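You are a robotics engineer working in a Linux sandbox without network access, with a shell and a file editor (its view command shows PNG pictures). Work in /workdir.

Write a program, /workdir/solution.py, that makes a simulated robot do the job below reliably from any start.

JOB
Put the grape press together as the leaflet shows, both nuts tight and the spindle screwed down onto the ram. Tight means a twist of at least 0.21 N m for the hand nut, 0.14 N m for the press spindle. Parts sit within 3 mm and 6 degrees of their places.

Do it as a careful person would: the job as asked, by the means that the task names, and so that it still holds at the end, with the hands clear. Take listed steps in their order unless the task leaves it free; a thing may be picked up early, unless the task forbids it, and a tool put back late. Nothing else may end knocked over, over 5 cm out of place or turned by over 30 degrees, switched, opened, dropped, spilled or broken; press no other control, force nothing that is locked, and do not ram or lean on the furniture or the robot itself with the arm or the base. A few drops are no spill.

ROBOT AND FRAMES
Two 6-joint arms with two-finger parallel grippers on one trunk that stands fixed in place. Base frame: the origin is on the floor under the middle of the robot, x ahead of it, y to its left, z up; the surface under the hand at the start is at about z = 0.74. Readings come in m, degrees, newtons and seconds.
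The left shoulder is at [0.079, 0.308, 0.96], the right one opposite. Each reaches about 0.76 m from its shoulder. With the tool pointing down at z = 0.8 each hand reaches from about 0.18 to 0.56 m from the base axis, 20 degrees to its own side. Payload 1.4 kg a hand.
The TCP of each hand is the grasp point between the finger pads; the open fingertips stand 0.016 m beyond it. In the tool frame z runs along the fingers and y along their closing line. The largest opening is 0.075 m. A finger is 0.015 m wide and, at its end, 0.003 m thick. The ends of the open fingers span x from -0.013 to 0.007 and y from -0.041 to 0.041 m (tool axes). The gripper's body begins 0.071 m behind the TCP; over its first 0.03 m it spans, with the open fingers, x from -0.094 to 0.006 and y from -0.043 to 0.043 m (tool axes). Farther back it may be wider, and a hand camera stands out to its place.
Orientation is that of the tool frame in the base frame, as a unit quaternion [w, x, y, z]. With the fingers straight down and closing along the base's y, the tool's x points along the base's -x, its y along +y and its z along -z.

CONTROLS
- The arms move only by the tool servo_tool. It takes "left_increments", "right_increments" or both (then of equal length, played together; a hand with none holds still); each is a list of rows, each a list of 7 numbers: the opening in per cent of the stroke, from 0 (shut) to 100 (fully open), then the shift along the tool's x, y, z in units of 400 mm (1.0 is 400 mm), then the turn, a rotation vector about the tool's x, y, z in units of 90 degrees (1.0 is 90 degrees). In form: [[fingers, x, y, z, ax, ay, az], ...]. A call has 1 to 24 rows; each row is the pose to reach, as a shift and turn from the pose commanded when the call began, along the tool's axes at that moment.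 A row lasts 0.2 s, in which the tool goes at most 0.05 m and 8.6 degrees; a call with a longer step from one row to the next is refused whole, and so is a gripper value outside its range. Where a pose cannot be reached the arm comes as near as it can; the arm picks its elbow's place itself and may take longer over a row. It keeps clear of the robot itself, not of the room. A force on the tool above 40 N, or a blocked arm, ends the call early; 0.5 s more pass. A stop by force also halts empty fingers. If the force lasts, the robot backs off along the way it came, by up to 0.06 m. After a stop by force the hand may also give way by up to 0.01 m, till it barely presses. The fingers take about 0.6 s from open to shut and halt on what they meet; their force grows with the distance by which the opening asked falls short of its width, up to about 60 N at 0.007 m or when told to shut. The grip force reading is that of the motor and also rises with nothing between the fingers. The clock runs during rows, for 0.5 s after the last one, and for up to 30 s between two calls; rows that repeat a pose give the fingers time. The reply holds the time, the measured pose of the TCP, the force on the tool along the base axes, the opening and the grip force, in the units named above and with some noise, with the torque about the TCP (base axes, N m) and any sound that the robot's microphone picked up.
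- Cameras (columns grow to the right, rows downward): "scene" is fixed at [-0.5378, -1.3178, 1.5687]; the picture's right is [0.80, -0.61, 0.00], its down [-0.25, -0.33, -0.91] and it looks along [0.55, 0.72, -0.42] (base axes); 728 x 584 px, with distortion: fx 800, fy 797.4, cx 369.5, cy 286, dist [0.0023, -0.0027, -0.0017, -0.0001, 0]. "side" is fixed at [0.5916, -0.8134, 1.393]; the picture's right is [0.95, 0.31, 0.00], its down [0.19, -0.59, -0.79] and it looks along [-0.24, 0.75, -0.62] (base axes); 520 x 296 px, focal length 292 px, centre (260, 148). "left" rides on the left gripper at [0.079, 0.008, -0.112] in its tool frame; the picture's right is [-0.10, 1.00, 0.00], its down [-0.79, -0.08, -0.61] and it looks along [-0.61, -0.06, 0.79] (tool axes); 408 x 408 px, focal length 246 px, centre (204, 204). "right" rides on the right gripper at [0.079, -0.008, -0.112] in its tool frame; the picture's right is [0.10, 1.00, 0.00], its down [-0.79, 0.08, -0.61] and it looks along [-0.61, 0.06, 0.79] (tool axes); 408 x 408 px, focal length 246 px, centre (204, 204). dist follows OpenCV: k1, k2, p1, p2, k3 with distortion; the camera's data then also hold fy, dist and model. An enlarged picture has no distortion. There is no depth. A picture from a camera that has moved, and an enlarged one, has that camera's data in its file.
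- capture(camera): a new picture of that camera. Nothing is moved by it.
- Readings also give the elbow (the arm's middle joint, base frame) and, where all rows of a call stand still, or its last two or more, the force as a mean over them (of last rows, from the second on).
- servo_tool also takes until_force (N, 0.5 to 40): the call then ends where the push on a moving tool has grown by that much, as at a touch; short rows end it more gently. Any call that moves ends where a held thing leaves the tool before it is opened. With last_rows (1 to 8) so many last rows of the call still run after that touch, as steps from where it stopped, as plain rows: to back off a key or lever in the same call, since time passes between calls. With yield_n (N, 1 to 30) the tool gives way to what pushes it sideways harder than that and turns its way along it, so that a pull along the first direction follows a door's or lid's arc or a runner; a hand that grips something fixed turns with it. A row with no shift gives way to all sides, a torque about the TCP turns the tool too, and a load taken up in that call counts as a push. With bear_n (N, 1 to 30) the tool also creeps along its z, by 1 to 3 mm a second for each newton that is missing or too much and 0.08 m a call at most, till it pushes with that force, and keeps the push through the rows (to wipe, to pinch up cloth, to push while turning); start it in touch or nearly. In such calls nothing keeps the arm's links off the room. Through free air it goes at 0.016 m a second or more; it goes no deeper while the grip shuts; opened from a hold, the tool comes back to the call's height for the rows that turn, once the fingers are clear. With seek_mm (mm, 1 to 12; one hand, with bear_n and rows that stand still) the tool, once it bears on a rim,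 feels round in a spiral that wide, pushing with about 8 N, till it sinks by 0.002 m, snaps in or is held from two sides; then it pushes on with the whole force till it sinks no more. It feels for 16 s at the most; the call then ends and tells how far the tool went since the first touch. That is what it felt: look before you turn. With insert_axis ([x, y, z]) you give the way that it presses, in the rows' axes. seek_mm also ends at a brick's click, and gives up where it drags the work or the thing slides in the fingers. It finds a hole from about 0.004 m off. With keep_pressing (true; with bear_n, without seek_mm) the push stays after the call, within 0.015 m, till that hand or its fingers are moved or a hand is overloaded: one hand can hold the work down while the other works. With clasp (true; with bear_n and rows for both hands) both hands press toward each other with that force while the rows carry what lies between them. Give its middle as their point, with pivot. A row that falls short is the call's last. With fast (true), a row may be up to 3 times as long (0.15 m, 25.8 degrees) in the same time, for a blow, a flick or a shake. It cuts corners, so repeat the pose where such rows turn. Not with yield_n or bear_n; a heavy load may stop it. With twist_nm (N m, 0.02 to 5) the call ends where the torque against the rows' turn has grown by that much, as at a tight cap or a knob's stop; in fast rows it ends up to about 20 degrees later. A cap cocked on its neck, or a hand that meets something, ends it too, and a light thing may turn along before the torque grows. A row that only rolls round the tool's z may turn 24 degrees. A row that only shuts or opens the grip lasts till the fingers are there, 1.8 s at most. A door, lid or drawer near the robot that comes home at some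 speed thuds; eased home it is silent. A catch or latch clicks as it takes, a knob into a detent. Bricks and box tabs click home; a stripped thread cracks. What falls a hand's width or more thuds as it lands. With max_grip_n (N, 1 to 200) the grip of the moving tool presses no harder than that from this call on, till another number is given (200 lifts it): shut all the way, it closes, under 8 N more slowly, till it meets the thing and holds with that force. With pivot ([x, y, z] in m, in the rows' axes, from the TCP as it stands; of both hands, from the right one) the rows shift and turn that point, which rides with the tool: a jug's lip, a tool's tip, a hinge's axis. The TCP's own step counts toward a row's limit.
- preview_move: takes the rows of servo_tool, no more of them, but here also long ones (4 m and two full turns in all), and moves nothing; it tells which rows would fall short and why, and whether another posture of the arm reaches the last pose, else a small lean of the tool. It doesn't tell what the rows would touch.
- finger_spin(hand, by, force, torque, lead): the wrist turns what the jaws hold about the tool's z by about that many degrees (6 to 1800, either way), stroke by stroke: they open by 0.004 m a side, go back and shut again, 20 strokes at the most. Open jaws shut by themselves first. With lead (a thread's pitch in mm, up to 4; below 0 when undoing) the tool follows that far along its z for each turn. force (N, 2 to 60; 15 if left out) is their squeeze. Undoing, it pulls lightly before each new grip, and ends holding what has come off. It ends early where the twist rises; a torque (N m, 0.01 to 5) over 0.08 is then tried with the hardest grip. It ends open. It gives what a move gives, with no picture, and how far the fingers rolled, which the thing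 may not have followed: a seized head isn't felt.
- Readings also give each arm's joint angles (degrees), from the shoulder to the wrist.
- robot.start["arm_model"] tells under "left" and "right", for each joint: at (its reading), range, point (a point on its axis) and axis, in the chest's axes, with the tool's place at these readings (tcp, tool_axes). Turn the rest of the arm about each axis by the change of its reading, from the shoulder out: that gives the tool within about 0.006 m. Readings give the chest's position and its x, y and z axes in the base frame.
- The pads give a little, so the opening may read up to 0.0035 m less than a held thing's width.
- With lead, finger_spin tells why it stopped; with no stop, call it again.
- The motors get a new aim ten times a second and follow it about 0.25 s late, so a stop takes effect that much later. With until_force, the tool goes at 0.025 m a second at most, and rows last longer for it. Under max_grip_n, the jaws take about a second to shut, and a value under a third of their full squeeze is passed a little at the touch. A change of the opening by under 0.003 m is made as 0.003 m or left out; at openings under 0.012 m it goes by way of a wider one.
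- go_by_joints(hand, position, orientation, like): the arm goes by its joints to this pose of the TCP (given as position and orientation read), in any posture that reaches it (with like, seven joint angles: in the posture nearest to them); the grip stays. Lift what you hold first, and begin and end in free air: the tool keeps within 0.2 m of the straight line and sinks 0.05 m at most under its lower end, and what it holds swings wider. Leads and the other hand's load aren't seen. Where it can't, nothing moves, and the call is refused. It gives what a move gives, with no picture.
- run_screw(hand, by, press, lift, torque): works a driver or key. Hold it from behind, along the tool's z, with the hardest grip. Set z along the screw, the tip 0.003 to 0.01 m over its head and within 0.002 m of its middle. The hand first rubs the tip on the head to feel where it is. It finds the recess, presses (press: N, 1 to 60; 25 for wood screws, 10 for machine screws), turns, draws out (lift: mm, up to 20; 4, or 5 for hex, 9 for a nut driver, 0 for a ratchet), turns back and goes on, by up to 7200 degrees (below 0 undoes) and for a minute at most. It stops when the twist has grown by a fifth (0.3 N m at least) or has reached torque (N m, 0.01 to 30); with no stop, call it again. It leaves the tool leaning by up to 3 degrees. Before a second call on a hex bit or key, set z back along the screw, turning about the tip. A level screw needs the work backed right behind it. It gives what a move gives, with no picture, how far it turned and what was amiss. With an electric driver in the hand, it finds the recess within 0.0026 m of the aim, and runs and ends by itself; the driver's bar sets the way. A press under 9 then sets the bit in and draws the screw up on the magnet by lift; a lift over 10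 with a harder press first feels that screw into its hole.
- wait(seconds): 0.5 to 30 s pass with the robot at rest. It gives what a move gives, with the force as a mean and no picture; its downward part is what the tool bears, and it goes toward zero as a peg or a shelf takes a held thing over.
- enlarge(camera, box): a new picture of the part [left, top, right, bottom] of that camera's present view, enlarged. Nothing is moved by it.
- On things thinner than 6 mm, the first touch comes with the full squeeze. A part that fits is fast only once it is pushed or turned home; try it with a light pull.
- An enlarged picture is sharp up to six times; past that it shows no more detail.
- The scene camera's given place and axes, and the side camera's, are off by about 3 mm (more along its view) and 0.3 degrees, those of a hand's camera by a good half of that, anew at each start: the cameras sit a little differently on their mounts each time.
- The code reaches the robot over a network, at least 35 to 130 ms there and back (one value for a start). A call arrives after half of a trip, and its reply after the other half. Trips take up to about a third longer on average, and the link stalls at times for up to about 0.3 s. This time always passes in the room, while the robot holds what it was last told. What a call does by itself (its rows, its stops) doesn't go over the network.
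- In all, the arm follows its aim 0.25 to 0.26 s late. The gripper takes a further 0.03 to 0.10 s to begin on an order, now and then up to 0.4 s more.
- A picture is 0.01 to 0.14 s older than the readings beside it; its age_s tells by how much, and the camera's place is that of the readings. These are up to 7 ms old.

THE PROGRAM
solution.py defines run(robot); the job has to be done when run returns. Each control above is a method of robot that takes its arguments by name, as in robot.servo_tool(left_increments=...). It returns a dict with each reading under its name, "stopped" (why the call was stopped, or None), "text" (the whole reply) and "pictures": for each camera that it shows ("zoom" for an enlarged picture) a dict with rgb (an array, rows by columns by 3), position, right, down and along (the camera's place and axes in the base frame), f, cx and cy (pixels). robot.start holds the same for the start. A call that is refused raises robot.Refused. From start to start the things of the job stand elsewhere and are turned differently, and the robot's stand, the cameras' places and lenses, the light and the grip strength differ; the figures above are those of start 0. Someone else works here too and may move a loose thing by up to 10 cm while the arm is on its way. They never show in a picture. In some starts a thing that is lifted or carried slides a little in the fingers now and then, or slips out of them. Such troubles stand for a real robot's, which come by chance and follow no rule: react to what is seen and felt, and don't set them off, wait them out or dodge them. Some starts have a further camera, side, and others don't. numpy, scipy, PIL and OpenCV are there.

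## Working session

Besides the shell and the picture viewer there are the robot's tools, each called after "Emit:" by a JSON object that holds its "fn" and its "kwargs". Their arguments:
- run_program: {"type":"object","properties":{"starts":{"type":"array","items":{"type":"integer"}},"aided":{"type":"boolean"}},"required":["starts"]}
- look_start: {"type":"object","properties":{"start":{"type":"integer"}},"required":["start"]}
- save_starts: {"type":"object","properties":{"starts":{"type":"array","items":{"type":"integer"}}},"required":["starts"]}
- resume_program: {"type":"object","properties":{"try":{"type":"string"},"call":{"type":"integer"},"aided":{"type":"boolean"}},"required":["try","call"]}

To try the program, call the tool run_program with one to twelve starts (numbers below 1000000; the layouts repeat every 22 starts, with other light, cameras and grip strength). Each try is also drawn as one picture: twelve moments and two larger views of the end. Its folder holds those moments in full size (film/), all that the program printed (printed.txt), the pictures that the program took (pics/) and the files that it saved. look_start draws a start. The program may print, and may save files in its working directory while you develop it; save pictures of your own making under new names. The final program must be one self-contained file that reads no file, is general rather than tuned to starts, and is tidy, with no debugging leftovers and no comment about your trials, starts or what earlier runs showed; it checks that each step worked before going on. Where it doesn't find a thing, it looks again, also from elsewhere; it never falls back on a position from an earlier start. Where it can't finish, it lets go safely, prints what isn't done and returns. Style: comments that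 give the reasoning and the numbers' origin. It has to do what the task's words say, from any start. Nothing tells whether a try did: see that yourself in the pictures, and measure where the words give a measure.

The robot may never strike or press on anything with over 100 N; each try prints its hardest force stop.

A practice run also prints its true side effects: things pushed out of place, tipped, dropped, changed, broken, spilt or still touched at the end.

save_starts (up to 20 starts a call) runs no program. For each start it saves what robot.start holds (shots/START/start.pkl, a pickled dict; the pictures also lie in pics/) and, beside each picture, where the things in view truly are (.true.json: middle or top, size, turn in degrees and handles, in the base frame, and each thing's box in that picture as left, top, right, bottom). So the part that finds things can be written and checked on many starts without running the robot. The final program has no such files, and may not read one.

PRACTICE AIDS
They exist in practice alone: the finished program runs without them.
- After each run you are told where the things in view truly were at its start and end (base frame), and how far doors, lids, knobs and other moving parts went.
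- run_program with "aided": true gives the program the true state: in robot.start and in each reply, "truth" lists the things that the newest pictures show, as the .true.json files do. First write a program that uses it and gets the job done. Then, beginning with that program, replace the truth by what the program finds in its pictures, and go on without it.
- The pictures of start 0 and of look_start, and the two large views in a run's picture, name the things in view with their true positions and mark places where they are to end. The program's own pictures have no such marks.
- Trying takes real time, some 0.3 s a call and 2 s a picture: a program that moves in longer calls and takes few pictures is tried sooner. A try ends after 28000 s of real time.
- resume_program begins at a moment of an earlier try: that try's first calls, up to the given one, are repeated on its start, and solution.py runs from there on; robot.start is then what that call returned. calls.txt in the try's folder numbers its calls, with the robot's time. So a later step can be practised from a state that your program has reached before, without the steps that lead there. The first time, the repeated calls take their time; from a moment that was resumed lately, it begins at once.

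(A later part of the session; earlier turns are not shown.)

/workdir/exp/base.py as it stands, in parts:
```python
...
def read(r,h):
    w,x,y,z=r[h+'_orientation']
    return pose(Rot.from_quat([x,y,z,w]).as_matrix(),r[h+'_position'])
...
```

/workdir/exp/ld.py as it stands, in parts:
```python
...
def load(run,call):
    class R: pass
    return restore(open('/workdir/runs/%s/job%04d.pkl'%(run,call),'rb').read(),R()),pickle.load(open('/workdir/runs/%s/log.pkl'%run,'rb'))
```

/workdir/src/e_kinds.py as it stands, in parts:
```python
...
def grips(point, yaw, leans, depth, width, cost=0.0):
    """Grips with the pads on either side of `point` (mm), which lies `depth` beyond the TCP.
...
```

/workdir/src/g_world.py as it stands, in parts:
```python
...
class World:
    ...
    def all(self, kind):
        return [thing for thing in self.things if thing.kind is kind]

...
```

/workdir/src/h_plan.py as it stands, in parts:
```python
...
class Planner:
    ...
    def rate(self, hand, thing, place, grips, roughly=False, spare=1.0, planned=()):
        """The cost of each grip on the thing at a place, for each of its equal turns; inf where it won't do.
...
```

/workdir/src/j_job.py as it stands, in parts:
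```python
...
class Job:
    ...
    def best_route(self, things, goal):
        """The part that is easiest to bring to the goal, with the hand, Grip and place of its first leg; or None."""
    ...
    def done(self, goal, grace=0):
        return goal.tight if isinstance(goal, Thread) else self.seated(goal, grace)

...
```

```bash
cd /workdir; cat src/i_work.py
```

```text
# ---------------------------------------------------------------------------
# What a hand can do
# ---------------------------------------------------------------------------
FULL_GRIP = 200         # as max_grip_n, no limit
WRIST_FRICTION = 0.08   # N m; the most that the twist reads while a knob turns freely
CREEP = 3.6 * MM        # a step in tight spots
# How the tool has to stand for a spot to be in the middle of the picture's free part: the spot's distance
# from the shoulder, the tool's distance, its height and its lean. The tallest thing's top is at 1.0 m.
VANTAGE = np.array([[0.15, 0.18, 1.0, -8], [0.2, 0.2, 1.0, -3], [0.37, 0.29, 1.02, 10], [0.555, 0.38, 1.05, 22],
                    [0.67, 0.47, 1.05, 25]])
PARKED = 62, 0.2, 1.03, 10
TUG = 25 * MM           # how far the pan's rod is drawn at a time


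def dragged(pose, rod, drawn):
    """The pan's pose once a rod has been drawn aside. A plate of this size swings about a point half as far beyond its middle."""
    lever = (rod - pose[:3, 3]) * (X + Y) * 1.5
    return shift(*drawn) @ turn(np.cross(lever, drawn) / (lever @ lever), rod) @ pose


class Worker:
    def __init__(self, world, planner, hand):
        self.world, self.planner, self.hand, self.arm = world, planner, hand, hand.arm
        self.parked = False
        self.gripped = 0        # the opening with which the part in the hand was taken

    @property
    def held(self):
        return next((thing for thing in self.world.known() if thing.parent is self.hand), None)

    # --- moving

    def joints(self, poses):
        """What the joints read when the tool truly is at these poses."""
        q = self.arm.joints(np.array(poses)) - self.hand.offset
        if slack(q).min() < -2 * DEG:
            raise Trouble(f"the {self.arm.side} arm doesn't reach")
        self.parked = False
        return q

    def slide(self, T, step=10 * MM):
        """Takes the tool straight to a pose, by `step` a row. It strays by a few mm."""
        way = gap(self.hand.pose, T)
        count = math.ceil(max(norm(way[:3]), 0.15 * norm(way[3:]), 1e-6) / step)
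        self.arm.follow(self.joints([nudged(self.hand.pose, way * (k + 1) / count) for k in range(count)]))

    def creep(self, T, way):
        """Takes the tool from `way` off a pose to that pose, in steps that each correct the last.

        Returns how far it is left behind. The arm is soft, so if something is in the way the tool just
        lags, pushing with about a newton for every 3 mm; what is then learnt of its friction is void.
        """
        learnt, lag = (self.arm.band.copy(), self.arm.band_doubt.copy()), 0
        for share in np.linspace(1, 0, math.ceil(norm(way) / CREEP) + 1)[1:]:
            self.arm.step(self.joints(shift(*way * share) @ T))
            lag = gap(T, self.hand.pose)[:3] @ unit(way)
            if lag > share * norm(way) + 1.6 * CREEP:
                break
        self.arm.band, self.arm.band_doubt = learnt
        return lag

    def settle(self, T, within, tip=(0, 0, 0)):
        self.arm.settle(self.joints(T), within, tip)

    def travel(self, q):
        around, load = Surroundings(self.world, self.hand), (max(self.arm.opening, self.arm.width), self.held)
        self.parked = False
        try:
            way = around.path(q, *load)
        except Trouble:
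            if around.clearance(self.hand.q[None], *load)[0] < ROOM / 2:
                # Hemmed in, the hand can only go up; the next try starts from there.
                self.slide(shift(0, 0, 30 * MM) @ self.hand.pose, 5 * MM)
            raise
        for via in way:
            for run in around.paced(self.hand.q, via, *load):
                self.arm.follow(run - self.hand.offset)

    def roomy(self, T, thing=None):
        """The nearest pose over T, straight up or up toward the shoulder, with room to come and go and the thing in sight."""
        inward = unit((self.arm.base - T[:3, 3]) * (X + Y))
        around, best = Surroundings(self.world, self.hand), []
        for way in (Z, Z + 0.5 * inward, Z + 1.5 * inward):
            rises = np.arange(0, 0.12, 0.008) / norm(way)
            poses = np.array([shift(*way * rise) @ T for rise in rises])
            q = self.arm.joints(poses)
            room = around.clearance(q, max(self.arm.opening, self.arm.width), self.held)
            reached = slack(q - self.hand.offset) > min(2 * DEG, slack(q[0] - self.hand.offset) - DEG)
            passable = np.minimum.accumulate(reached & (room > min(room[0], 5 * MM) - 1.5 * MM))
            merit = np.minimum(room, ROOM) - 0.05 * rises * norm(way) ** 2
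            merit += [ROOM * (not thing or self.world.in_sight(self.hand, pose, thing)) for pose in poses]
            best += zip(merit[passable], poses[passable])
        return max(best, key=lambda entry: entry[0])[1]

    def rise(self):
        T = self.roomy(self.hand.pose)
        if norm(gap(self.hand.pose, T)) > 4 * MM:
            self.slide(T)

    def retreat(self):
        """Gets the hand out of wherever a step has failed, and checks that it still holds its part."""
        self.arm.relax()
        if self.held:
            self.arm.fingers(0)
            if self.arm.opening < self.gripped / 2:
                self.world.lose(self.held)
                self.arm.carry(0)
        elif self.arm.width == 0:
            self.arm.fingers(self.arm.opening + GAP)
        if not self.held and Surroundings(self.world, self.hand).clearance(self.hand.q[None], self.arm.opening)[0] < ROOM / 2:
            self.slide(self.hand.pose @ shift(0, 0, -REACH_IN), 7 * MM)
        self.rise()

    def posture(self, heading, distance, height, lean):
        yaw = self.arm.sign * heading * DEG
        place = self.arm.base[:2] + distance * radial(yaw / DEG)[:2]
        return self.arm.joints(placed(*place, height, yaw) @ turn(Y * (180 - lean) * DEG))

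    def park(self):
        if not self.parked:
            self.rise()
            self.travel(self.posture(*PARKED))
            self.parked = True

    # --- looking

    def scout(self, spot):
        """Looks at a spot on the table for the things that are missing."""
        x, y, _ = spot - self.arm.base
        heading = np.clip(self.arm.sign * math.atan2(y, x) / DEG, -65, 125)
        if not self.held:
            self.arm.width = 10 * MM
        self.rise()
        self.travel(self.posture(heading, *(np.interp(math.hypot(x, y), VANTAGE[:, 0], row) for row in VANTAGE.T[1:])))
        self.world.look(self.hand)
        self.world.search(self.hand)

    def glance(self, thing, place=None, margin=0.012):
        """Measures a thing closely, and with it what it is to be put on. True if the thing was seen."""
        points = apply(thing.pose, thing.shape.skin)
        base = [other for other in self.world.known([thing]) if place and place.owner and other.root is place.owner.root]
        if place and place.guided:
            points = np.vstack([points, points - Z * 0.02])
        return thing in self.world.look(self.hand, base + [thing], np.vstack([points + margin, points - margin]))

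    def study(self, thing, place=None):
        """A glance that has to show where the thing is."""
        world = self.world
        seen = self.glance(thing, place)
        for swing in (12, 35):
            if not seen and thing.held:
                # It may have slid, or swung about the line between the pads.
                world.belief.loosen(thing, along_own(thing.pose, spread((4, 1, 4), (3, swing, 3)), self.hand.pose))
                seen = self.glance(thing, place, 0.025)
        if not seen:
            if thing.known and not thing.held:
                world.lose(thing)
            raise Trouble(f"the {thing.kind.name} isn't seen where it should be")
        # Its place may be out of the picture, as long as other things there tell where it is.
        if place and place.owner and not (place.owner.known and world.doubt(thing, place.owner) < 4 * MM):
            raise Trouble(f"the {place.owner.kind.name} isn't seen where it should be")

    # --- taking and putting

    def best_turn(self, thing, place, grip):
        costs = self.planner.rate(self.hand, thing, place, [grip], spare=0.15)[0]
        if costs.min() == np.inf:
            raise Trouble(f"no room for the hand at the {thing.kind.name}")
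        return thing.kind.turns[costs.argmin()]

    def reach_for(self, thing, grip, spin):
        """Brings the open fingers round a thing. `spin` is the one of its equal turns to take it by."""
        def target(back):
            return thing.place.pose @ spin @ grip.pose @ shift(0, 0, -back)

        planned, known = target(0), self.world.known()
        self.arm.width = Surroundings(self.world, self.hand).opening(planned, grip.width)
        self.travel(self.arm.joints(self.roomy(target(REACH_IN), thing)))
        self.study(thing)
        if len(self.world.known()) < len(known) or norm(gap(planned, target(0)) * [1, 1, 1, 0.1, 0.1, 0.1]) > 20 * MM:
            raise Trouble("something has been moved")
        if Surroundings(self.world, self.hand, [thing]).clearance(self.arm.joints(target(0)[None]), self.arm.width) < -2 * MM:
            raise Trouble(f"no room for the hand at the {thing.kind.name}")
        self.slide(target(REACH_IN))
        self.settle(target(REACH_IN), 1.5 * MM)
        # Where the thing is hidden from here, the things that hide it tell where it is.
        (self.study if self.world.in_sight(self.hand, self.hand.pose, thing) else self.glance)(thing)
        self.settle(target(REACH_IN), 2 * MM)
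        self.slide(target(0), 5 * MM)
        self.settle(target(0), (1.2 if grip.bite > 7 else 0.8) * MM)

    def pick(self, thing, grip):
        place = thing.place
        spin = self.best_turn(thing, place, grip)
        self.reach_for(thing, grip, spin)
        self.arm.fingers(0, max_grip_n=FULL_GRIP)
        if abs(self.arm.opening - grip.square.width + 1.5 * MM) > 5 * MM:
            self.let_go(grip.width)
            if not thing.socket:
                self.world.lose(thing)
            raise Trouble(f"the fingers didn't shut on the {thing.kind.name} as they should")
        self.world.grasp(self.hand, thing, grip.square)
        self.gripped = self.arm.opening
        start = self.hand.pose
        for stop in place.way[::-1] if place.owner and not place.guided else place.way[:1]:
            self.slide(shift(*stop) @ start, 8 * MM)
        self.rise()
        self.glance(thing)

    def let_go(self, width, touching=True):
        """Opens the fingers and draws them back."""
        self.arm.carry(0)
        if touching:
            self.arm.relax()
        self.arm.fingers(width + GAP)
        self.slide(self.hand.pose @ shift(0, 0, -REACH_IN), 7 * MM)

    def put(self, thing, place, upset=lambda: False):
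        """Takes what the hand holds to a place and leaves it there, unless the pictures show the press `upset`."""
        spin = self.best_turn(thing, place, thing.grip)

        def target(stop):
            return shift(*stop) @ place.pose @ spin @ thing.grip.pose

        def line_up(stop, within):
            for _ in range(4):
                self.study(thing, place)
                if upset():
                    raise Trouble("a part has been pushed out of its place")
                off = gap(self.hand.pose @ inv(thing.grip.pose), shift(*stop) @ place.pose @ spin)
                if max(norm(off[:2]), abs(off[2]) / 2, thing.shape.radius * abs(off[5]), 0.04 * norm(off[3:])) < within:
                    break
                self.settle(target(stop), 0.8 * within, thing.local[:3, 3])
                # Over a short way the readings are as good as another look.
                if norm(off[:3]) < 3 * within:
                    break

        def go_in(aside):
            last = None
            for stop, within in zip(place.way, place.stops[:, 2]):
                stop = stop + aside
                if last is None or norm(last - stop) > 15 * MM:
                    self.slide(target(stop), 8 * MM)
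                    self.settle(target(stop), within, thing.local[:3, 3])
                elif self.creep(target(stop), last - stop) > CREEP:
                    return False
                line_up(stop, within)
                last = stop
            if place.wobble == TOTTERS:
                # Once on its small foot, it would tip with the least move of the hand. So it is let go just above the table.
                return self.creep(target(Z * 1.5 * MM), last - Z * 1.5 * MM) < CREEP
            # Whatever a part could catch on is over 10 mm high, but for the spindle's hole, which is 8 mm deep.
            return self.lower(target(aside), last - aside, (4 if thing.kind is SPINDLE else 6) * MM)

        self.travel(self.arm.joints(self.roomy(target(place.way[0]))))
        self.study(thing, place)
        # What the pictures say may be off, most of all along the line of sight, so later tries aim a little aside.
        sight = unit(gap(self.world.cameras[self.hand].pose, place.pose)[:3] * (X + Y))
        asides = np.array([(0, 0), (0, 0), (1.5, 0), (-1.5, 0), (0, 1.2), (0, -1.2), (3, 0), (-3, 0)]) * MM
        for aside in asides @ [sight, np.cross(Z, sight)] if place.guided else np.zeros((3, 3)):
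            if go_in(aside):
                break
            self.slide(shift(0, 0, 8 * MM) @ self.hand.pose, 4 * MM)
        else:
            self.slide(target(place.way[0]), 8 * MM)
            raise Trouble(f"the {thing.kind.name} doesn't go down into its place")
        width = thing.grip.width
        self.world.release(thing, place)
        self.let_go(width, place.wobble != TOTTERS)
        if place.wobble == TOPPLES:
            self.world.lose(thing)
        else:
            self.study(thing, place)
            self.world.bed(thing, place)
        self.rise()

    def abandon(self):
        """Lowers what the hand holds onto whatever is under it, and lets go."""
        thing, width = self.held, self.held.grip.width
        height = max(apply(thing.pose, thing.shape.skin)[:, 2].min() - TABLE, 0) + CREEP
        with contextlib.suppress(Trouble):
            self.creep(shift(0, 0, -height) @ self.hand.pose, Z * height)
        self.world.lose(thing)
        self.let_go(width)

    def lower(self, T, way, short):
        """Lowers a part from `way` over its seat until it stands on it. False if it is held up over `short` above."""
        height = norm(way)
        if height > 25 * MM:
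            if self.creep(shift(*way - Z * 3 * CREEP) @ T, Z * 3 * CREEP) > 1.3 * CREEP:
                return False
            # From here on the rod leads it.
            for height in np.linspace(height - 3 * CREEP, 5 * MM, 2 + int(height / 0.05))[1:]:
                self.slide(shift(*unit(way) * height) @ T, 6 * MM)
                if gap(T, self.hand.pose)[2] > height + 10 * MM:
                    return False
        # Pushed farther than this, the soft wrist would slide the part aside.
        beyond = 1 * MM
        return self.creep(shift(0, 0, -beyond) @ T, unit(way) * (height + beyond)) < beyond + short

    def tug(self, pan, grip, way):
        """Draws the pan a little that way by one of its rods."""
        self.reach_for(pan, grip, UPRIGHT)
        self.clutch(pan, FULL_GRIP)
        start, drawn, force = self.hand.pose, 0 * Z, 3
        # The pan slides at some 10 N. The joints are commanded as far ahead as that force bends them, so that
        # it acts along the table and a little upward, and doesn't press the pan down.
        while norm(drawn) < TUG and force < 22:
            q = self.joints(shift(*drawn + way * CREEP) @ start)
            bend = (way + 0.2 * Z) * force @ self.arm.jacobian(q)[:3] / STIFFNESS
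            self.arm.send(self.arm.rows_through([self.arm.lead([q])[-1] + bend]))
            before, drawn = drawn, gap(start, self.hand.pose)[:3] * (X + Y)
            force += 2 * ((drawn - before) @ way < CREEP / 2)
        pan.local = dragged(pan.local, start[:3, 3], drawn)
        self.world.belief.loosen(pan, pan.play(5, 4))
        self.let_go(grip.width)
        self.study(pan)
        self.rise()

    def clutch(self, thing, force):
        """Shuts the fingers on a thing that stays where it is."""
        self.arm.fingers(0, max_grip_n=force)
        if abs(self.arm.opening - thing.kind.grips[0].width) > 4 * MM:
            raise Trouble(f"the fingers didn't shut on the {thing.kind.name} as they should")

    # --- screwing

    def screw(self, thing, thread, grip, angles):
        """Turns a knob down its thread in strokes through `angles`, until it is tight."""
        def poses(angles):
            top, left = thing.place.pose, max(0, thread.miss(thing)[2])
            sunk = np.clip(thread.pitch * (angles[0] - angles) / math.tau, 0, left)
            axis = placed(*thread.pose[:2, 3], top[2, 3], yaw_of(top))
            return [axis @ placed(0, 0, -down, angle) @ grip.pose for down, angle in zip(sunk, angles)]

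        def stiff(path):
            # The pads' friction is about 1, so they slip at half as much again as the twist that is asked for.
            self.clutch(thing, max(6, 1.5 * thread.torque / thing.kind.grips[0].width))
            return self.arm.follow(self.joints(path[1:]), twist_nm=0.3) or self.arm.torque[2] > 1.5 * WRIST_FRICTION

        def tight(path):
            # A grip of several times that doesn't creep, so at rest the reading tells the twist, to within the wrist's friction.
            self.clutch(thing, 6.7 * thread.torque / thing.kind.grips[0].width)
            for T in path[1:]:
                self.arm.follow(self.joints([T]))
                if self.arm.torque[2] > 1.6 * thread.torque + WRIST_FRICTION:
                    return True
            return False

        self.reach_for(thing, grip, turn(Z * angles[0]))
        turns = max(0, thread.miss(thing)[2]) / thread.pitch
        down = False
        for stroke in range(int(1.5 * turns * math.tau / (angles[0] - angles[-1])) + 6):
            run = angles[0] - np.arange(0, 40, 2.5) * DEG if down else angles
            path = poses(run)
            thread.tight, down = (tight(path), False) if down else (False, stiff(path))
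            reached = np.argmin([norm(gap(T, self.hand.pose)[3:]) for T in path])
            thing.local = thing.local @ placed(0, 0, gap(path[0], path[reached])[2], run[reached] - run[0])
            self.world.belief.loosen(thing, spread((0.1, 0.1, 0.3 * thread.pitch / MM), (0.1, 0.1, 20)))
            thread.start.local = shift(0, 0, thread.miss(thing)[2]) @ thread.local
            if thread.tight:
                break
            self.arm.relax()
            self.arm.fingers(grip.width + GAP)
            self.arm.follow(self.joints(poses(run[reached::-1])))
            if stroke % 3 == 2 and self.glance(thing, thread):
                down |= thread.miss(thing)[2] < 0.2 * MM
            self.settle(poses(angles)[0], (1.2 if down else 2.5) * MM)
        self.let_go(grip.width)
        self.glance(thing, thread)
        self.rise()
        thread.tight = thread.tight and thread.miss(thing)[2] < 3 * MM
        if not thread.tight:
            raise Trouble(f"the {thing.kind.name} doesn't get tight on its seat")
```

```bash
cd /workdir; cat src/j_job.py
```

```text
# ---------------------------------------------------------------------------
# The job
# ---------------------------------------------------------------------------
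BAR_SEAT = FLOOR + TUBE_LENGTH
NUT_SEAT = BAR_SEAT + BAR_HEIGHT
RAM_TOP = FLOOR + DISH_FLOOR + RAM_HEIGHT
NUT_START, SPINDLE_START = 155, 139     # how far they slide down before their threads catch
GRACE = 1.8 * MM                        # for parts that were put right: later pictures show them less closely
TRIES = 14


class EyePair(Socket):
    """A staple's place follows the two eyes as they truly stand."""

    def __init__(self, pan, halves, side):
        super().__init__(pan, STAPLE, shift(0, side * EYE_Y * MM, (FLOOR + EYE_TOP - LEG) * MM), over(LEG), True)
        self.halves = halves

    @property
    def pose(self):
        if any(half.parent is not self.owner for half in self.halves):
            return super().pose
        both = np.array([(EYE_X, y, EYE_TOP - LEG) for y in (-EYE_Y, EYE_Y)]) * MM
        eyes = np.vstack([apply(inv(self.owner.pose) @ half.pose, both) for half in self.halves])
        first, second = sorted(eyes[np.argsort(lengths(eyes - self.local[:3, 3]))[:2]].tolist())
        (x, y, _), (dx, dy, _) = np.add(first, second) / 2, np.subtract(second, first)
        return self.owner.pose @ placed(x, y, self.local[2, 3], math.atan2(dy, dx))


class Thread(Socket):
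    """Where a knob is when it is tight. `start` is the place that it is screwed down from."""

    def __init__(self, owner, kind, x, tight, caught, top, pitch, torque):
        super().__init__(owner, kind, shift(x * MM, 0, tight * MM), guided=True)
        self.start = Socket(owner, kind, shift(x * MM, 0, caught * MM), over(top - caught), True)
        self.pitch, self.torque, self.tight = pitch * MM, torque, False


def leaflet_steps(world):
    """The places in the press, in the leaflet's order. Those of one step may be filled in any order."""
    pan, bar, sides = world.one(PAN), world.one(BAR), (-1, 1)

    def on_pan(kind, x, z, stops, guided=False, yaw=0):
        return Socket(pan, kind, placed(x * MM, 0, z * MM, yaw), stops, guided)

    # A half has 2 to 3 mm of room between the dish (17 mm high) and the pan's ring (11.6 mm). It comes
    # down a little to the outside, clear of the dish and the other half, and moves in over the ring.
    sideways = (12, 95, 4), (12, 27, 2), (12, 14.5, 2), (0, 14.5, 1), (0, 2, 0.9)
    return [[on_pan(DISH, 0, FLOOR, [(0, 25, 4), (0, 11, 2.5), (0, 2, 0.8)])],
            [on_pan(HALF, 0, FLOOR, sideways, yaw=yaw) for yaw in (0, math.pi)],
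            [EyePair(pan, world.all(HALF), side) for side in sides],
            [on_pan(RAM, 0, FLOOR + DISH_FLOOR, [(0, 92, 2.5), (0, 26, 2), (0, 16.5, 1.3), (0, 2, 0.9)])],
            [on_pan(TUBE, side * ROD_X, FLOOR, over(ROD_TOP - FLOOR), True) for side in sides],
            [on_pan(BAR, 0, BAR_SEAT, over(ROD_TOP - BAR_SEAT), True)],
            [Thread(pan, NUT, side * ROD_X, NUT_SEAT, NUT_START, ROD_TOP, 1.25, 0.21) for side in sides],
            [Thread(bar, SPINDLE, 0, RAM_TOP - BAR_SEAT, SPINDLE_START - BAR_SEAT, BAR_HEIGHT, 3, 0.14)]]


# Where to look for things: headings outward from each shoulder (degrees) and distances. The second round fills the gaps.
LOOKOUTS = ([(-25, 0.25), (-60, 0.33), (-45, 0.55), (-8, 0.55), (30, 0.5), (25, 0.28)],
            [(70, 0.25), (110, 0.25), (68, 0.52), (12, 0.67), (10, 0.4), (-28, 0.67), (-30, 0.4), (-62, 0.5), (-45, 0.15), (0, 0.15)])


class Job:
    def __init__(self, robot):
        self.world = World(robot)
        self.planner = Planner(self.world)
        self.workers = {hand: Worker(self.world, self.planner, hand) for hand in self.world.hands}
        self.steps = leaflet_steps(self.world)
        self.puts = collections.Counter()
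        self.pan_spots = []
        self.steps_done = 0

    def worker(self, hand):
        """The hand's Worker, once the other arm is out of its way."""
        for other in self.workers.values():
            if other.hand is not hand:
                other.park()
        return self.workers[hand]

    def survey(self, kinds):
        """Looks at one spot after another until all things of these kinds are found. Leads come first."""
        world, visited = self.world, []
        wanted = [thing for kind in kinds for thing in world.all(kind)]
        spots = [(hand, hand.arm.base + distance * radial(hand.arm.sign * heading))
                 for lookouts in LOOKOUTS for hand in world.hands for heading, distance in lookouts]
        if world.leads:
            spots.sort(key=lambda entry: min(norm((entry[1] - lead)[:2]) for lead in world.leads))
        while spots and not all(thing.known for thing in wanted):
            while world.leads:
                lead = world.leads.pop()
                if len(visited) < 40 and all(norm((lead - spot)[:2]) > 0.07 for spot in visited):
                    spots.insert(0, (min(world.hands, key=lambda hand: norm(lead - hand.arm.base)), lead))
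            hand, spot = spots.pop(0)
            world.lenient = len(visited) >= 2 * len(LOOKOUTS[0]) + 4
            world.thorough |= len(visited) >= 2 * len(LOOKOUTS[0])
            visited.append(spot)
            self.worker(hand).scout(spot)
        if all(thing.known for thing in world.things):
            world.leads.clear()

    def seated(self, goal, grace=0):
        """Whether a part sits in the place, with a margin to the 3 mm allowed that narrows with each try."""
        thing = self.world.sitter(goal)
        if not thing:
            return False
        miss = goal.miss(thing)
        aside = (adjoint(shift(*-thing.shape.middle * (X + Y))) @ miss)[:2]
        allowed = (2 + 0.5 * max(self.puts[goal] - 1, 0) + 2 * goal.guided) * MM + grace
        return (max(norm(aside), abs(miss[5]) * thing.shape.radius * (not goal.guided)) < allowed
                and miss[2] < 5 * MM and norm(miss[3:5]) < (5 + 3 * goal.guided) * DEG)

    def best_route(self, things, goal):
        """The part that is easiest to bring to the goal, with the hand, Grip and place of its first leg; or None."""
        for spare in (1, 0.5):
            routes = []
            for thing in things:
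                with contextlib.suppress(Trouble):
                    routes.append((thing, *self.planner.route(thing, goal, spare)))
            if routes:
                return min(routes, key=lambda route: route[-1])[:-1]
        return None

    def move_aside(self, thing, wanted):
        """Takes a loose part out of the way of one that is wanted."""
        _, hand, grip = self.planner.easiest(thing)
        worker = self.worker(hand)
        # Should it end up on the same spot, moving it again costs more.
        thing.setbacks.append((hand, grip.square, thing.pose[:3, 3]))
        worker.pick(thing, grip)
        worker.put(thing, self.planner.haven(thing, [wanted, self.world.one(PAN)]))

    def fill(self, goal):
        """Brings a part to its place in the press."""
        if goal not in self.world.sockets:
            self.world.sockets.append(goal)
        for _ in range(TRIES):
            if self.seated(goal):
                return
            sitter = self.world.sitter(goal)
            loose = [thing for thing in self.world.all(goal.kind) if thing.known and thing.root is not goal.owner.root]
            things = [sitter] if sitter else [thing for thing in loose if thing.held] or loose
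            if any(thing.held and thing not in things for thing in self.world.things):
                self.clear_hands()
            route = self.best_route(things, goal)
            thing = route[0] if route else next(iter(things), None)
            if thing and not thing.held and (blocker := self.planner.blocker(thing)):
                self.move_aside(blocker, thing)
                continue
            if not route:
                # It is set down, or looked at afresh: it may not lie as it seemed to.
                if thing and thing.held:
                    self.clear_hands()
                elif thing:
                    self.world.lose(thing)
                raise Trouble(f"no {goal.kind.name} can be brought to its place")
            _, hand, grip, place = route
            worker = self.worker(hand)
            # It counts as a setback until it has worked.
            thing.setbacks.append((hand, grip.square, (place if thing.held else thing).pose[:3, 3]))
            if thing.held:
                worker.put(thing, place, self.upset)
                self.puts[place] += 1
            else:
                worker.pick(thing, grip)
            thing.setbacks.pop()
        raise Trouble(f"the {goal.kind.name} doesn't stay in its place")

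    def best_tug(self):
        """The hand, Grip and way of the tug that eases the hard places in the press the most; None if none helps."""
        world, pan, stands = self.world, self.world.one(PAN), self.world.one(PAN).local
        places = [goal.start for step in self.steps for goal in step]

        def hardness(k):
            # Within easy reach no place costs over 3. Round parts let the tool lean for reach, and get by with more.
            kind = places[k].kind
            cost = min(self.planner.rate(hand, world.one(kind), places[k], kind.grips, planned=places[:k]).min() for hand in world.hands)
            return np.clip(cost - (6 if kind.round else 3.5), 0, 10)

        hard, best = [k for k in range(len(places)) if hardness(k)], None
        least = sum(map(hardness, hard))
        others = [world.trunk] + [(thing.shape, thing.pose) for thing in world.known([pan])]
        for side in (-1, 1) if hard else ():
            grips = [grip for grip in PAN.grips if grip.pose[0, 3] * side > 0]
            costs = np.array([self.planner.rate(hand, pan, pan.place, grips)[:, 0] for hand in world.hands])
            hand, grip = np.unravel_index(costs.argmin(), costs.shape)
            # The pan is pulled, not pushed: pushed, it would swing to either side.
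            for heading in range(-70, 71, 35) if costs.min() < np.inf else ():
                way = stands[:3, :3] @ radial(heading) * side
                pan.local = dragged(stands, apply(stands, X * side * ROD_X * MM), way * TUG)
                left = sum(map(hardness, hard)) + abs(heading) / 1000
                if left < least and Surroundings.distance(apply(pan.local, pan.shape.skin), 0, others) > 3 * MM:
                    least, best = left, (world.hands[hand], grips[grip], way)
                pan.local = stands
        return best

    def place_pan(self):
        """Draws the pan a little aside if a place in the press is too far from the arms or too close to the trunk."""
        pan = self.world.one(PAN)
        # After two tugs at the most, the pan is within 45 mm and 20 degrees of where it stood.
        while len(self.pan_spots) < 2 and all(norm(pan.pose[:3, 3] - spot) < 18 * MM for spot in self.pan_spots):
            tug = self.best_tug()
            if not tug:
                break
            self.pan_spots.append(pan.pose[:3, 3])
            self.worker(tug[0]).tug(pan, *tug[1:])

    def done(self, goal, grace=0):
        return goal.tight if isinstance(goal, Thread) else self.seated(goal, grace)

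    def upset(self):
        """Whether a part of the step before has been pushed off its place, while nothing is on top of it yet."""
        before, step = ([[]] + self.steps)[self.steps_done:][:2]
        return not (any(self.world.sitter(goal.start) for goal in step) or all(self.done(goal, GRACE) for goal in before))

    def complete(self, goal):
        if not any(worker.held for worker in self.workers.values()):
            # Whatever has got lost could be in the arms' way.
            strays, self.world.strays = self.world.strays, []
            self.survey([goal.kind, *strays])
            if goal.kind is DISH:
                self.place_pan()
        self.fill(goal.start)
        if isinstance(goal, Thread):
            thing = self.world.sitter(goal.start)
            hand, grip, angles = self.planner.strokes(thing, goal)
            self.worker(hand).screw(thing, goal, grip, angles)

    def advance(self):
        """Sees to one place. Of two, the farther comes first, so that no part is in the arm's way."""
        self.survey([PAN])
        if not self.world.one(PAN).known:
            raise Trouble("the pan isn't found")
        self.steps_done -= self.upset()
        waiting = [goal for goal in self.steps[self.steps_done] if not self.done(goal)]
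        if waiting:
            self.complete(max(waiting, key=lambda goal: apply(goal.pose, goal.kind.shape.middle)[0]))
        else:
            self.steps_done += 1

    def persist(self, action, *arguments, tries=TRIES):
        """Tries an action until it works. Returns what went wrong last if it never does."""
        reason = None
        for _ in range(tries):
            try:
                for worker in self.workers.values():
                    if reason and not worker.parked:
                        worker.retreat()
                return action(*arguments)
            # A picture may also leave a fit without a solution.
            except (Trouble, self.world.robot.Refused, ArithmeticError, ValueError, cv2.error) as trouble:
                reason = str(trouble)
        return reason

    def clear_hands(self):
        """Sets down what a hand still holds, and parks both arms."""
        for hand, worker in self.workers.items():
            if worker.held:
                self.worker(hand).put(worker.held, self.planner.haven(worker.held))
        for worker in self.workers.values():
            worker.park()

    def assemble(self):
        """Returns why it had to stop, or None."""
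        self.persist(self.clear_hands)
        self.persist(self.survey, KINDS, tries=3)
        # Twelve places and eight steps, and as much again for parts that have to be put back.
        for _ in range(40):
            reason = self.persist(self.advance)
            if reason or self.steps_done == len(self.steps):
                return reason
        return "the parts don't stay in their places"


def run(robot):
    job = Job(robot)
    reason = job.assemble() or "it has left its place since it was put in"
    if job.persist(job.clear_hands, tries=3):
        for worker in job.workers.values():
            if worker.held:
                job.persist(worker.abandon, tries=1)
        job.persist(job.clear_hands, tries=3)
    undone = [goal.kind.name for step in job.steps for goal in step if not job.done(goal, GRACE)]
    if undone:
        print(f"Not done: {', '.join(undone)}; {reason}.")
    else:
        print("The press is put together, with the nuts and the spindle tight.")
```

```bash
cd /workdir; sed -n 1,200p src/c_shapes.py
```

```text
# ---------------------------------------------------------------------------
# Shapes: edges to find a thing by, solids to keep clear of and to be hidden by
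# ---------------------------------------------------------------------------
RED, WOOD, BRASS, BLACK, PALE, STEEL = range(6)     # the knobs are black, the holders pale
TELLING = np.array([1, 1, 1, 1, 0.25, 0.15])        # how much each colour says: the table is pale too, and steel mirrors
OUT, IN, UP, DOWN = (1, 0), (-1, 0), (0, 1), (0, -1)    # face normals of round things: radial, axial
ENDLESS = 9000.0
FINEST = 4000


def radial(degrees):
    angles = np.asarray(degrees) * DEG
    return np.stack([np.cos(angles), np.sin(angles), 0 * angles], axis=-1)


class Outline(NamedTuple):
    """Edge samples: points, the same just off the surface, the piece of edge that each stands for, the number
    of its edge, and how far it is bound to show in a picture."""
    points: np.ndarray
    lifted: np.ndarray
    pieces: np.ndarray
    edges: np.ndarray
    bound: np.ndarray

    def only(self, which):
        return Outline(*(column[which] for column in self))


class Shape:
    """Built in mm, kept in m.

    An edge is a row of samples, each with its two faces' normals. A sharp edge shows while either face
    does. A bevelled one shows only as the outline, its radius out from the sample, and so does the flank
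    of a cylinder (side +1 or -1). A solid is what a box and an upright ring have in common.
    `finest` is the largest picture, in pixels a metre, that the shape is true enough for.
    """

    def __init__(self, spacing, finest=FINEST):
        self.spacing, self.finest, self.samples, self.solids, self.marks = spacing, finest, [], [], []

    def edge(self, points, tangents, a, b, length, bevel=0.0, side=0):
        count = len(points)
        columns = [np.broadcast_to(v, (count, 3)) for v in (points * MM, tangents, a, b)]
        alike = np.tile([bevel * MM, side, length * MM / count, len(self.samples)], (count, 1))
        self.samples.append(np.c_[(*columns, alike)])

    def shares(self, length):
        count = max(2, round(length / self.spacing))
        return (np.arange(count) + 0.5) / count

    def line(self, start, end, a, b, bevel=0.0, side=0):
        way = np.subtract(end, start, dtype=float)
        self.edge(start + np.outer(self.shares(norm(way)), way), unit(way), a, b, norm(way), bevel, side)

    def arc(self, centre, radius, a, b, start=0, end=360, bevel=0.0):
        length = radius * (end - start) * DEG
        out = radial(start + (end - start) * self.shares(max(length, self.spacing * (end - start) / 24)))
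        self.edge(centre + radius * out, np.cross(Z, out), out * a[0] + Z * a[1], out * b[0] + Z * b[1], length, bevel)

    def hole(self, x, y, z, radius, face=UP):
        self.arc((x, y, z), radius, face, face)

    def solid(self, stuff, low, high, ring=(0, 0, 0, ENDLESS)):
        self.solids.append([*low, *high, *ring, stuff])

    def ring(self, stuff, x, y, inner, outer, bottom, top, from_x=-ENDLESS):
        self.solid(stuff, (max(x - outer, from_x), y - outer, bottom), (x + outer, y + outer, top), (x, y, inner, outer))

    def cylinder(self, stuff, x, y, radius, bottom, top, ends=(DOWN, UP), bore=0):
        for side in (-1, 1):
            self.line((x, y, bottom), (x, y, top), 0 * Z, 0 * Z, radius, side)
        for end in ends:
            self.arc((x, y, top if end == UP else bottom), radius, OUT, end)
        self.ring(stuff, x, y, bore, radius, bottom, top)

    def box(self, stuff, low, high, bevel=0.0):
        corners = np.array([low, high]) + [[bevel], [-bevel]]
        for k, i, j in ((0, 1, 2), (1, 2, 0), (2, 0, 1)):
            for m, n in itertools.product((0, 1), repeat=2):
                ends = corners.astype(float)
                ends[:, i], ends[:, j] = corners[m, i], corners[n, j]
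                self.line(*ends, np.eye(3)[i] * (2 * m - 1), np.eye(3)[j] * (2 * n - 1), bevel)
        self.solid(stuff, np.add(low, 0.3 * bevel), np.subtract(high, 0.3 * bevel))

    def knob(self, lobes, radius, corner, dip, bottom, top):
        """A polygon with round corners, whose sides dip in a little."""
        half = 180 / lobes
        for angle in np.arange(lobes) * 2 * half:
            here, there = (radius - corner) * radial([angle, angle + 2 * half])
            before, after = radial([angle - half, angle + half])
            for z, end in ((bottom, DOWN), (top, UP)):
                out = after * (corner - dip) + Z * z
                self.line(here + out, there + out, after, Z * end[1])
                self.arc(here + Z * z, corner, OUT, end, angle - half, angle + half)
            self.line(here + Z * bottom, here + Z * top, before, after, corner)
        self.ring(BLACK, 0, 0, 0, (radius - corner) * math.cos(half * DEG) + corner - dip, bottom, top)

    def done(self):
        E, S = np.vstack(self.samples), np.array(self.solids, float)
        self.points, self.tangents, self.face_a, self.face_b = (E[:, k:k + 3] for k in (0, 3, 6, 9))
        (self.bevel, self.side, self.length), self.edges = E[:, 12:15].T, E[:, 15].astype(int)
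        self.low, self.high, self.axis = S[:, 0:3] * MM, S[:, 3:6] * MM, S[:, 6:8] * MM
        self.inner, self.outer = S[:, 8] * MM, S[:, 9] * MM
        self.bounds = np.array([self.low.min(axis=0), self.high.max(axis=0)])
        self.middle = self.bounds.mean(axis=0)
        # The skin: points spread evenly just over the surface; under each is a spot to take the colour at.
        cloud = np.random.default_rng(0).uniform(self.bounds[0] - MM, self.bounds[1] + MM, (12000, 3))
        self.skin = cloud[np.abs(self.distance(cloud) - MM) < 0.8 * MM][:260]
        slope = np.stack([self.distance(self.skin + e * 1e-5) - self.distance(self.skin) for e in np.eye(3)], axis=1)
        self.spots = self.skin - unit(slope) * (self.distance(self.skin)[:, None] + MM)
        self.stuff = S[self.distances(self.skin).argmin(axis=1), 10].astype(int)
        self.bare = S[self.distances(self.points).argmin(axis=1), 10] == STEEL
        if self.marks:
            marks = np.array(self.marks)
            self.spots, self.stuff = marks[:, :3] * MM, marks[:, 3].astype(int)
            self.skin, self.middle = self.spots + Z * MM, self.spots.mean(axis=0)
        self.radius = lengths(np.vstack([self.skin, self.points]) - self.middle).max()
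        self.extent = norm(np.abs(self.bounds - self.middle).max(axis=0))
        return self

    def telling(self, eye):
        """How much each spot's colour says, seen from the eye: little at a graze."""
        return TELLING[self.stuff] * np.maximum((unit(self.skin - self.spots) * unit(eye - self.spots)).sum(axis=1), 0.02)

    def distances(self, points):
        """From each point to each solid; below zero inside."""
        p = points[..., None, :]
        box = np.maximum(self.low - p, p - self.high)
        away = lengths(p[..., :2] - self.axis)
        ring = np.maximum(np.where(self.inner > 0, self.inner - away, -1), away - self.outer)
        flat = np.maximum(lengths(np.maximum(box[..., :2], 0)) + np.minimum(box[..., :2].max(axis=-1), 0), ring)
        return np.hypot(np.maximum(flat, 0), np.maximum(box[..., 2], 0)) + np.minimum(np.maximum(flat, box[..., 2]), 0)

    def distance(self, points):
        return self.distances(points).min(axis=-1)

    def hides(self, points, eye):
        """Whether a solid lies between each point and the eye."""
        p, way = points[:, None], (eye - points + 1e-12)[:, None]
        near, far = (self.low - p) / way, (self.high - p) / way
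        enter = np.maximum(np.minimum(near, far).max(axis=-1), 0)
        leave = np.minimum(np.maximum(near, far).min(axis=-1), 1)
        off, flat = p[..., :2] - self.axis, lengths(way[..., :2])
        closest = -(off * way[..., :2]).sum(axis=-1) / flat ** 2
        miss = (off ** 2).sum(axis=-1) - (closest * flat) ** 2
        outer, inner = (np.sqrt(np.maximum(r ** 2 - miss, 0)) / flat for r in (self.outer, self.inner))
        enter, leave = np.maximum(enter, closest - outer), np.minimum(leave, closest + outer)
        return ((enter < leave) & ((enter < closest - inner) | (leave > closest + inner))).any(axis=1)

    def outline(self, eye, most=None):
        """The edge samples that are seen from the eye."""
        sight = unit(eye - self.points)
        a, b = (self.face_a * sight).sum(axis=1), (self.face_b * sight).sum(axis=1)
        shown = np.flatnonzero((self.side != 0) | np.where(self.bevel > 0, a * b < 0, np.maximum(a, b) > 0.05))
        if most and len(shown) > most:
            shown = shown[np.linspace(0, len(shown) - 1, most).astype(int)]
        tangents, side, bevel = self.tangents[shown], self.side[shown], self.bevel[shown, None]
        outward = self.face_a[shown] + self.face_b[shown]
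        across = unit(np.cross(tangents, sight[shown]))
        across *= np.where(side != 0, side, np.sign((across * outward).sum(axis=1)))[:, None]
        points = self.points[shown] + across * bevel
        lifted = points + 0.4 * MM * np.where(bevel > 0, across, outward)
        # Two faces of one colour may meet without a trace, and steel may mirror what lies behind it.
        bound = np.where((a * b <= 0) | (a == b), 1, 0.35) * np.where(self.bare, 0.55, 1)
        samples = Outline(points, lifted, tangents * self.length[shown, None], self.edges[shown], bound[shown])
        return samples.only(~self.hides(lifted, eye))


# The sizes below (mm) were measured in enlarged pictures of the parts. Each part's origin is in the
# middle of its underside, z up as it sits in the press.
FLOOR, ROD_X, ROD_TOP = 12, 100, 170
DISH_FLOOR, SIEVE_STEP, SIEVE_HOLE = 4, 10, 1.6
EYE_X, EYE_Y, EYE_TOP = 10, 77, 78
LEG, RAM_HEIGHT, TUBE_LENGTH, BAR_HEIGHT, NUT_HEIGHT, SPINDLE_LENGTH = 22, 100, 113, 22, 18, 82
PEG_Y, PEG_FOOT, PEG_TOP, HOLDER_TOP = 35, 16, 51, 40
STAPLE_HOLES, SPINDLE_HOLE = (-70, -5), 68


def pan_shape():
    """The origin is on the table under the ring's middle; the rods are along x, the spout points to -y."""
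    s = Shape(3.5)
    s.box(RED, (-122.2, -90.1, 1.9), (122.2, 90.1, 12), bevel=4.9)
    for radius, face in ((74, OUT), (68, IN)):
        s.arc(Z * 23.6, radius, face, UP, -78, 258)
        s.arc(Z * 12, radius, face, face, -78, 258)
    s.ring(RED, 0, 0, 68, 74, 11, 23.6)
    for sign in (-1, 1):
        s.cylinder(STEEL, sign * ROD_X, 0, 5, 12, 148, ends=(UP,))
        s.cylinder(STEEL, sign * ROD_X, 0, 3.85, 148, ROD_TOP - 1, ends=())
        s.arc((sign * ROD_X, 0, ROD_TOP), 2.9, (1, 1), UP)
        s.box(RED, (sign * 11.7 - 2, -118, 12), (sign * 11.7 + 2, -74, 23.6))
    return s.done()


def dish_shape():
    s = Shape(3)
    s.cylinder(STEEL, 0, 0, 55, 0, 17, bore=52)
    s.arc(Z * 17, 52, IN, UP)
```

```bash
cd /workdir; cat exp/ed.py exp/ld.py exp/heads.sh exp/brief.sh; tail -n 12 runs/035_start6/say.txt | cut -c1-200; ls runs/035_start6 | grep job | tail -3; dmesg 2>/dev/null | tail -3; cat /sys/fs/cgroup/memory.events 2>/dev/null
```

```text
def sub(f,a,b,n=1):
    f=f if '/' in f else __import__('glob').glob('/workdir/src/%s_*.py'%f)[0]
    s=open(f).read(); assert s.count(a)>=1,(f,a); open(f,'w').write(s.replace(a,b) if n==0 else s.replace(a,b,n))
def cut(f,a,b,new):
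    f=f if '/' in f else __import__('glob').glob('/workdir/src/%s_*.py'%f)[0]
    s=open(f).read(); i=s.index(a); j=s.index(b,i) if b else len(s); open(f,'w').write(s[:i]+new+s[j:])
import glob,os,sys
os.chdir('/tmp')
exec(''.join(open(f).read() for f in sorted(glob.glob(os.environ.get('SRC','/workdir/src')+'/*.py')) if 'dbg' not in f)+open('/workdir/exp/dbg.py').read())
def load(run,call):
    class R: pass
    return restore(open('/workdir/runs/%s/job%04d.pkl'%(run,call),'rb').read(),R()),pickle.load(open('/workdir/runs/%s/log.pkl'%run,'rb'))
#!/bin/bash
grep -E "DROP|PICK|PUT|GOAL|TROUBLE|STOP|SOUND|SCREW|TUG|LOSE|SURVEY|REFUSED" /workdir/runs/$1/say.txt | grep -v "missing \[\]" | sed -E 's/ +/ /g' | cut -c1-150 | head -${2:-60}
#!/bin/bash
# brief.sh RUN from to [width]
awk -v a=${2:-0} -v b=${3:-99999} '{n=substr($1,2)+0} n>=a && n<=b' /workdir/runs/$1/say.txt | sed -E 's/ ok [0-9.]+\/([0-9.]+)\/[0-9.]+ d/ \1 d/g; s/ +/ /g' | cut -c1-${4:-190}
[746]    settle (-0.2 0.6 -0.8|-0.1 0.3 -0.0) 0 (-0.2 0.6 -0.8|-0.1 0.3 -0.0)
[748]   study pan ok 0.08/0.95/0.95 d0.3, tube ok 0.80/0.92/0.96 d0.0, z:pan ok 0.07/0.97/0.95 d0.2, z:tube ok 0.80/0.91/0.96 d0.0 miss(-0.7 -0.4 169.6|-0.1 -0.2 0.0) err[ 0.7  0.5 -0.9] t0
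[751]    creep [ 0. -0.  8.] 3 lag -0.4 (1.1 -0.0 -0.4|-0.1 -0.2 -0.0)
[753]   study pan ok 0.08/0.98/0.95 d0.4, tube ok 0.80/0.89/0.96 d0.0, z:pan ok 0.08/0.98/0.95 d0.3, z:tube ok 0.80/0.90/0.96 d0.0 miss(-0.3 0.9 158.1|0.4 0.1 0.0) err[ 0.6  0.4 -0.4] t1
[759]    settle (0.2 -0.1 2.9|-0.2 -0.4 0.0) 6 (-0.4 -0.1 2.1|0.1 -0.3 -0.0)
[761]   study pan ok 0.09/0.97/0.95 d0.2, tube ok 0.80/0.92/0.96 d0.0, z:pan ok 0.07/0.98/0.95 d0.2, z:tube ok 0.80/0.91/0.96 d0.0 miss(-0.7 0.4 158.4|0.3 0.2 0.0) err[ 0.  -0.5 -0.1] t0
[766]    settle (0.1 0.3 2.5|-0.0 -0.4 0.0) 5 (0.2 0.2 -0.8|0.2 0.1 0.1)
[768]   study pan ok 0.08/0.98/0.95 d0.3, tube ok 0.80/0.91/0.96 d0.0, z:pan ok 0.08/1.00/0.95 d0.1, z:tube ok 0.80/0.90/0.95 d0.0 miss(-0.9 -0.1 161.7|-0.2 0.1 -0.0) err[ 0.3 -0.6  0.2] t0
[769]    settle (0.5 0.4 -0.7|0.2 0.0 0.1) 1 (0.1 -0.1 0.3|0.1 0.1 -0.0)
[772]    creep [ 0.   0.  10.8] 3 lag 0.2 (0.6 0.4 0.2|0.0 -0.1 0.0)
[778]    creep [ 0. -0.  6.] 2 lag 0.9 (0.1 -1.2 0.9|-0.1 0.0 -0.1)
[778]    lower True (0.1 -1.2 -0.1|-0.1 0.0 -0.1)
job0516.pkl
job0617.pkl
job0724.pkl
```

```bash
cd /workdir; cp -r src old/src035; export OMP_NUM_THREADS=1 OPENBLAS_NUM_THREADS=1; cat > /tmp/mem.py <<'E'
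exec(open('/workdir/exp/ld.py').read())
import resource,tracemalloc
def rss(): return resource.getrusage(resource.RUSAGE_SELF).ru_maxrss/1024
print('base',rss())
import glob
for f in sorted(glob.glob('/workdir/runs/035_start6/job*.pkl')):
    c=int(f[-8:-4]); job,L=load('035_start6',c); G['job']=job
    waiting=[g for g in job.steps[job.steps_done] if not job.done(g)]
    goal=waiting[0].start
    things=[t for t in job.world.all(goal.kind) if t.known and t.root is not goal.owner.root]
    t0=time.time(); r=job.best_route(things,goal); 
    for t in things:
        job.planner.rate(job.world.hands[0],t,t.place,t.kind.grips[0].makeshifts)
    print(c,goal.kind.name,'%.1fs'%(time.time()-t0),rss())
E
python3 /tmp/mem.py
```

```text
base 104.5703125Traceback (most recent call last):
  File "/tmp/mem.py", line 7, in <module>
    c=int(f[-8:-4]); job,L=load('035_start6',c); G['job']=job
                           ~~~~^^^^^^^^^^^^^^^^
  File "<string>", line 6, in load
FileNotFoundError: [Errno 2] No such file or directory: '/workdir/runs/035_start6/log.pkl'
```

```bash
cd /workdir; ls -la --time-style=full-iso runs/035_start6/say.txt runs/035_start*/printed.txt runs/035_start6/calls.txt; tail -n 3 runs/035_start6/calls.txt | cut -c1-200; cat runs/035_start6/printed.txt | tail -5; ls -d runs/035*; ps aux --sort=-rss | head -5 | cut -c1-200
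```

```text
-rw-r--r-- 1 agent agent   318 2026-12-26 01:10:27.071536854 +0000 runs/035_start16/printed.txt
-rw-r--r-- 1 agent agent   354 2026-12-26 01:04:49.595524519 +0000 runs/035_start2/printed.txt
-rw-r--r-- 1 agent agent   106 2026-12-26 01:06:57.675529201 +0000 runs/035_start5/printed.txt
-rw-r--r-- 1 agent agent 17506 1970-01-01 00:00:00.000000000 +0000 runs/035_start6/calls.txt
-rw-r--r-- 1 agent agent   268 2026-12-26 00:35:55.537979383 +0000 runs/035_start6/printed.txt
-rw-r--r-- 1 agent agent 34923 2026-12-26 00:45:31.583482195 +0000 runs/035_start6/say.txt
777 1024.2 s go_by_joints
778 1026.6 s go_by_joints
779 1036.1 s go_by_joints
T72 the left arm was stopped: stopped in row 13 (left hand): the held thing left the tool; the commanded pose is now the measured one
T344 the left arm was stopped: stopped in row 5 (left hand): the held thing left the tool; the commanded pose is now the measured one
runs/035_start16
runs/035_start2
runs/035_start5
runs/035_start6
USER       PID %CPU %MEM    VSZ   RSS TTY      STAT START   TIME COMMAND
root         1  0.4  0.3  67264 15120 ?        S<Ll Dec25   3:01 /process_api --firecracker-init --addr 0.0.0.0:2024 --max-ws-buffer-size 32768 --block-local-connections --log-vsock-port 5002 --contro
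agent    25579  0.0  0.1   7112  4232 ?        R    01:13   0:00 ps aux --sort=-rss
agent      445  0.0  0.0   6044  3520 ?        Ss   Dec25   0:01 bash /dev/fd/3
```

```bash
cd /workdir; export OMP_NUM_THREADS=1 OPENBLAS_NUM_THREADS=1; sed -i 's/035_start6/035_start16/g' /tmp/mem.py; python3 /tmp/mem.py; cat runs/035_start16/printed.txt | tail -2 | cut -c1-200
```

```text
base 104.765625
62 strainer dish 2.6s 202.25
114 basket half 1.4s 202.25
170 basket half 0.3s 202.25
236 staple 1.4s 202.25
305 staple 1.6s 202.25
326 staple 1.3s 202.25
449 staple 0.1s 202.25
498 ram 0.8s 202.25
560 spacer tube 3.1s 202.25
619 spacer tube 1.5s 202.25
666 crossbar 16.1s 202.25
722 nut 0.8s 202.25
927 nut 0.4s 202.25
1120 spindle 0.5s 202.25
1135 spindle 0.0s 202.25
The press is put together, with the nuts and the spindle tight.
calls 1294 real 2576 cpu 378 sim 2140
```

```bash
cd /workdir; tail -n 14 runs/035_start6/calls.txt | tr '\n' ';'; echo; ls runs/035_start6 | grep -v -E "^(ov|job)" ; ls runs/035_start6/film | tail -3; sed -n 1,60p src/d_vision.py
```

```text
766 1003.4 s go_by_joints;767 1003.5 s capture;768 1004.0 s enlarge;769 1005.1 s go_by_joints;770 1006.0 s go_by_joints;771 1007.4 s go_by_joints;772 1009.2 s go_by_joints;773 1011.8 s servo_tool;774 1014.2 s servo_tool;775 1017.5 s servo_tool;776 1021.8 s servo_tool;777 1024.2 s go_by_joints;778 1026.6 s go_by_joints;779 1036.1 s go_by_joints;
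calls.txt
film
film.png
pics
printed.txt
say.txt
solution.py
09_799s.png
10_934s.png
11_1036s.png


# ---------------------------------------------------------------------------
# Pictures: scoring and fitting a shape's pose against one picture
# ---------------------------------------------------------------------------
SLANTS = 8              # edge directions told apart when scanning
WIDEST_SCAN = 24        # pixels to either side; farther searches use a reduced picture
DARKWARD = 0.35         # pixels for each unit of log contrast; with it, whole and enlarged pictures agree
EDGE_ERROR = 0.25 * MM  # how true the shapes' edges are


def camera_pose(picture):
    u, _, v = np.linalg.svd(np.array([picture[axis] for axis in ("right", "down", "along")]).T)
    T = shift(*picture["position"])
    T[:3, :3] = u @ v
    return T


class View:
    """A picture and what is worked out from it. Poses and points are in the camera's frame."""

    def __init__(self, rgb, focal, centre):
        self.rgb, self.focal, self.centre = np.asarray(rgb, np.float32), focal, np.asarray(centre, float)
        self.size = np.array(self.rgb.shape[1::-1])
        # Logarithms make a contrast count the same in light and shade; the 20 keeps black from being all grain.
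        self.tones = cv2.GaussianBlur(np.log(self.rgb + 20), (0, 0), 0.8)
        self.blind = np.zeros(self.rgb.shape[:2], np.float32)

    @classmethod
    def of(cls, picture, balance=1):
        return cls(picture["rgb"] * np.float32(balance), picture["f"], (picture["cx"] - 0.5, picture["cy"] - 0.5))

    def project(self, points):
        return self.centre + self.focal * points[..., :2] / np.maximum(points[..., 2:], 1e-3)

    def inside(self, pixels, margin=3):
        return ((pixels > margin) & (pixels < self.size - 1 - margin)).all(axis=-1)

    @cached_property
    def halved(self):
        view = View(cv2.pyrDown(self.rgb), self.focal / 2, self.centre / 2)
        view.blind, view.stuffs = cv2.pyrDown(self.blind), [cv2.pyrDown(stuff) for stuff in self.stuffs]
        return view

    def reduced(self, scale):
        """The picture halved until a pixel is about `scale` of the present ones."""
        return self.halved.reduced(scale / 2) if scale > 1.5 and self.size.min() > 60 else self

    @cached_property
    def gradients(self):
        return cv2.Sobel(self.tones, -1, 1, 0) / 8, cv2.Sobel(self.tones, -1, 0, 1) / 8

    @cached_property
    def grain(self):
        """The gradient that blank surfaces show."""
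        return float(np.percentile(np.hypot(*map(lengths, self.gradients)), 35))

    @cached_property
    def stuffs(self):
        """For each stuff, a map of how much the pixels look like it."""
```

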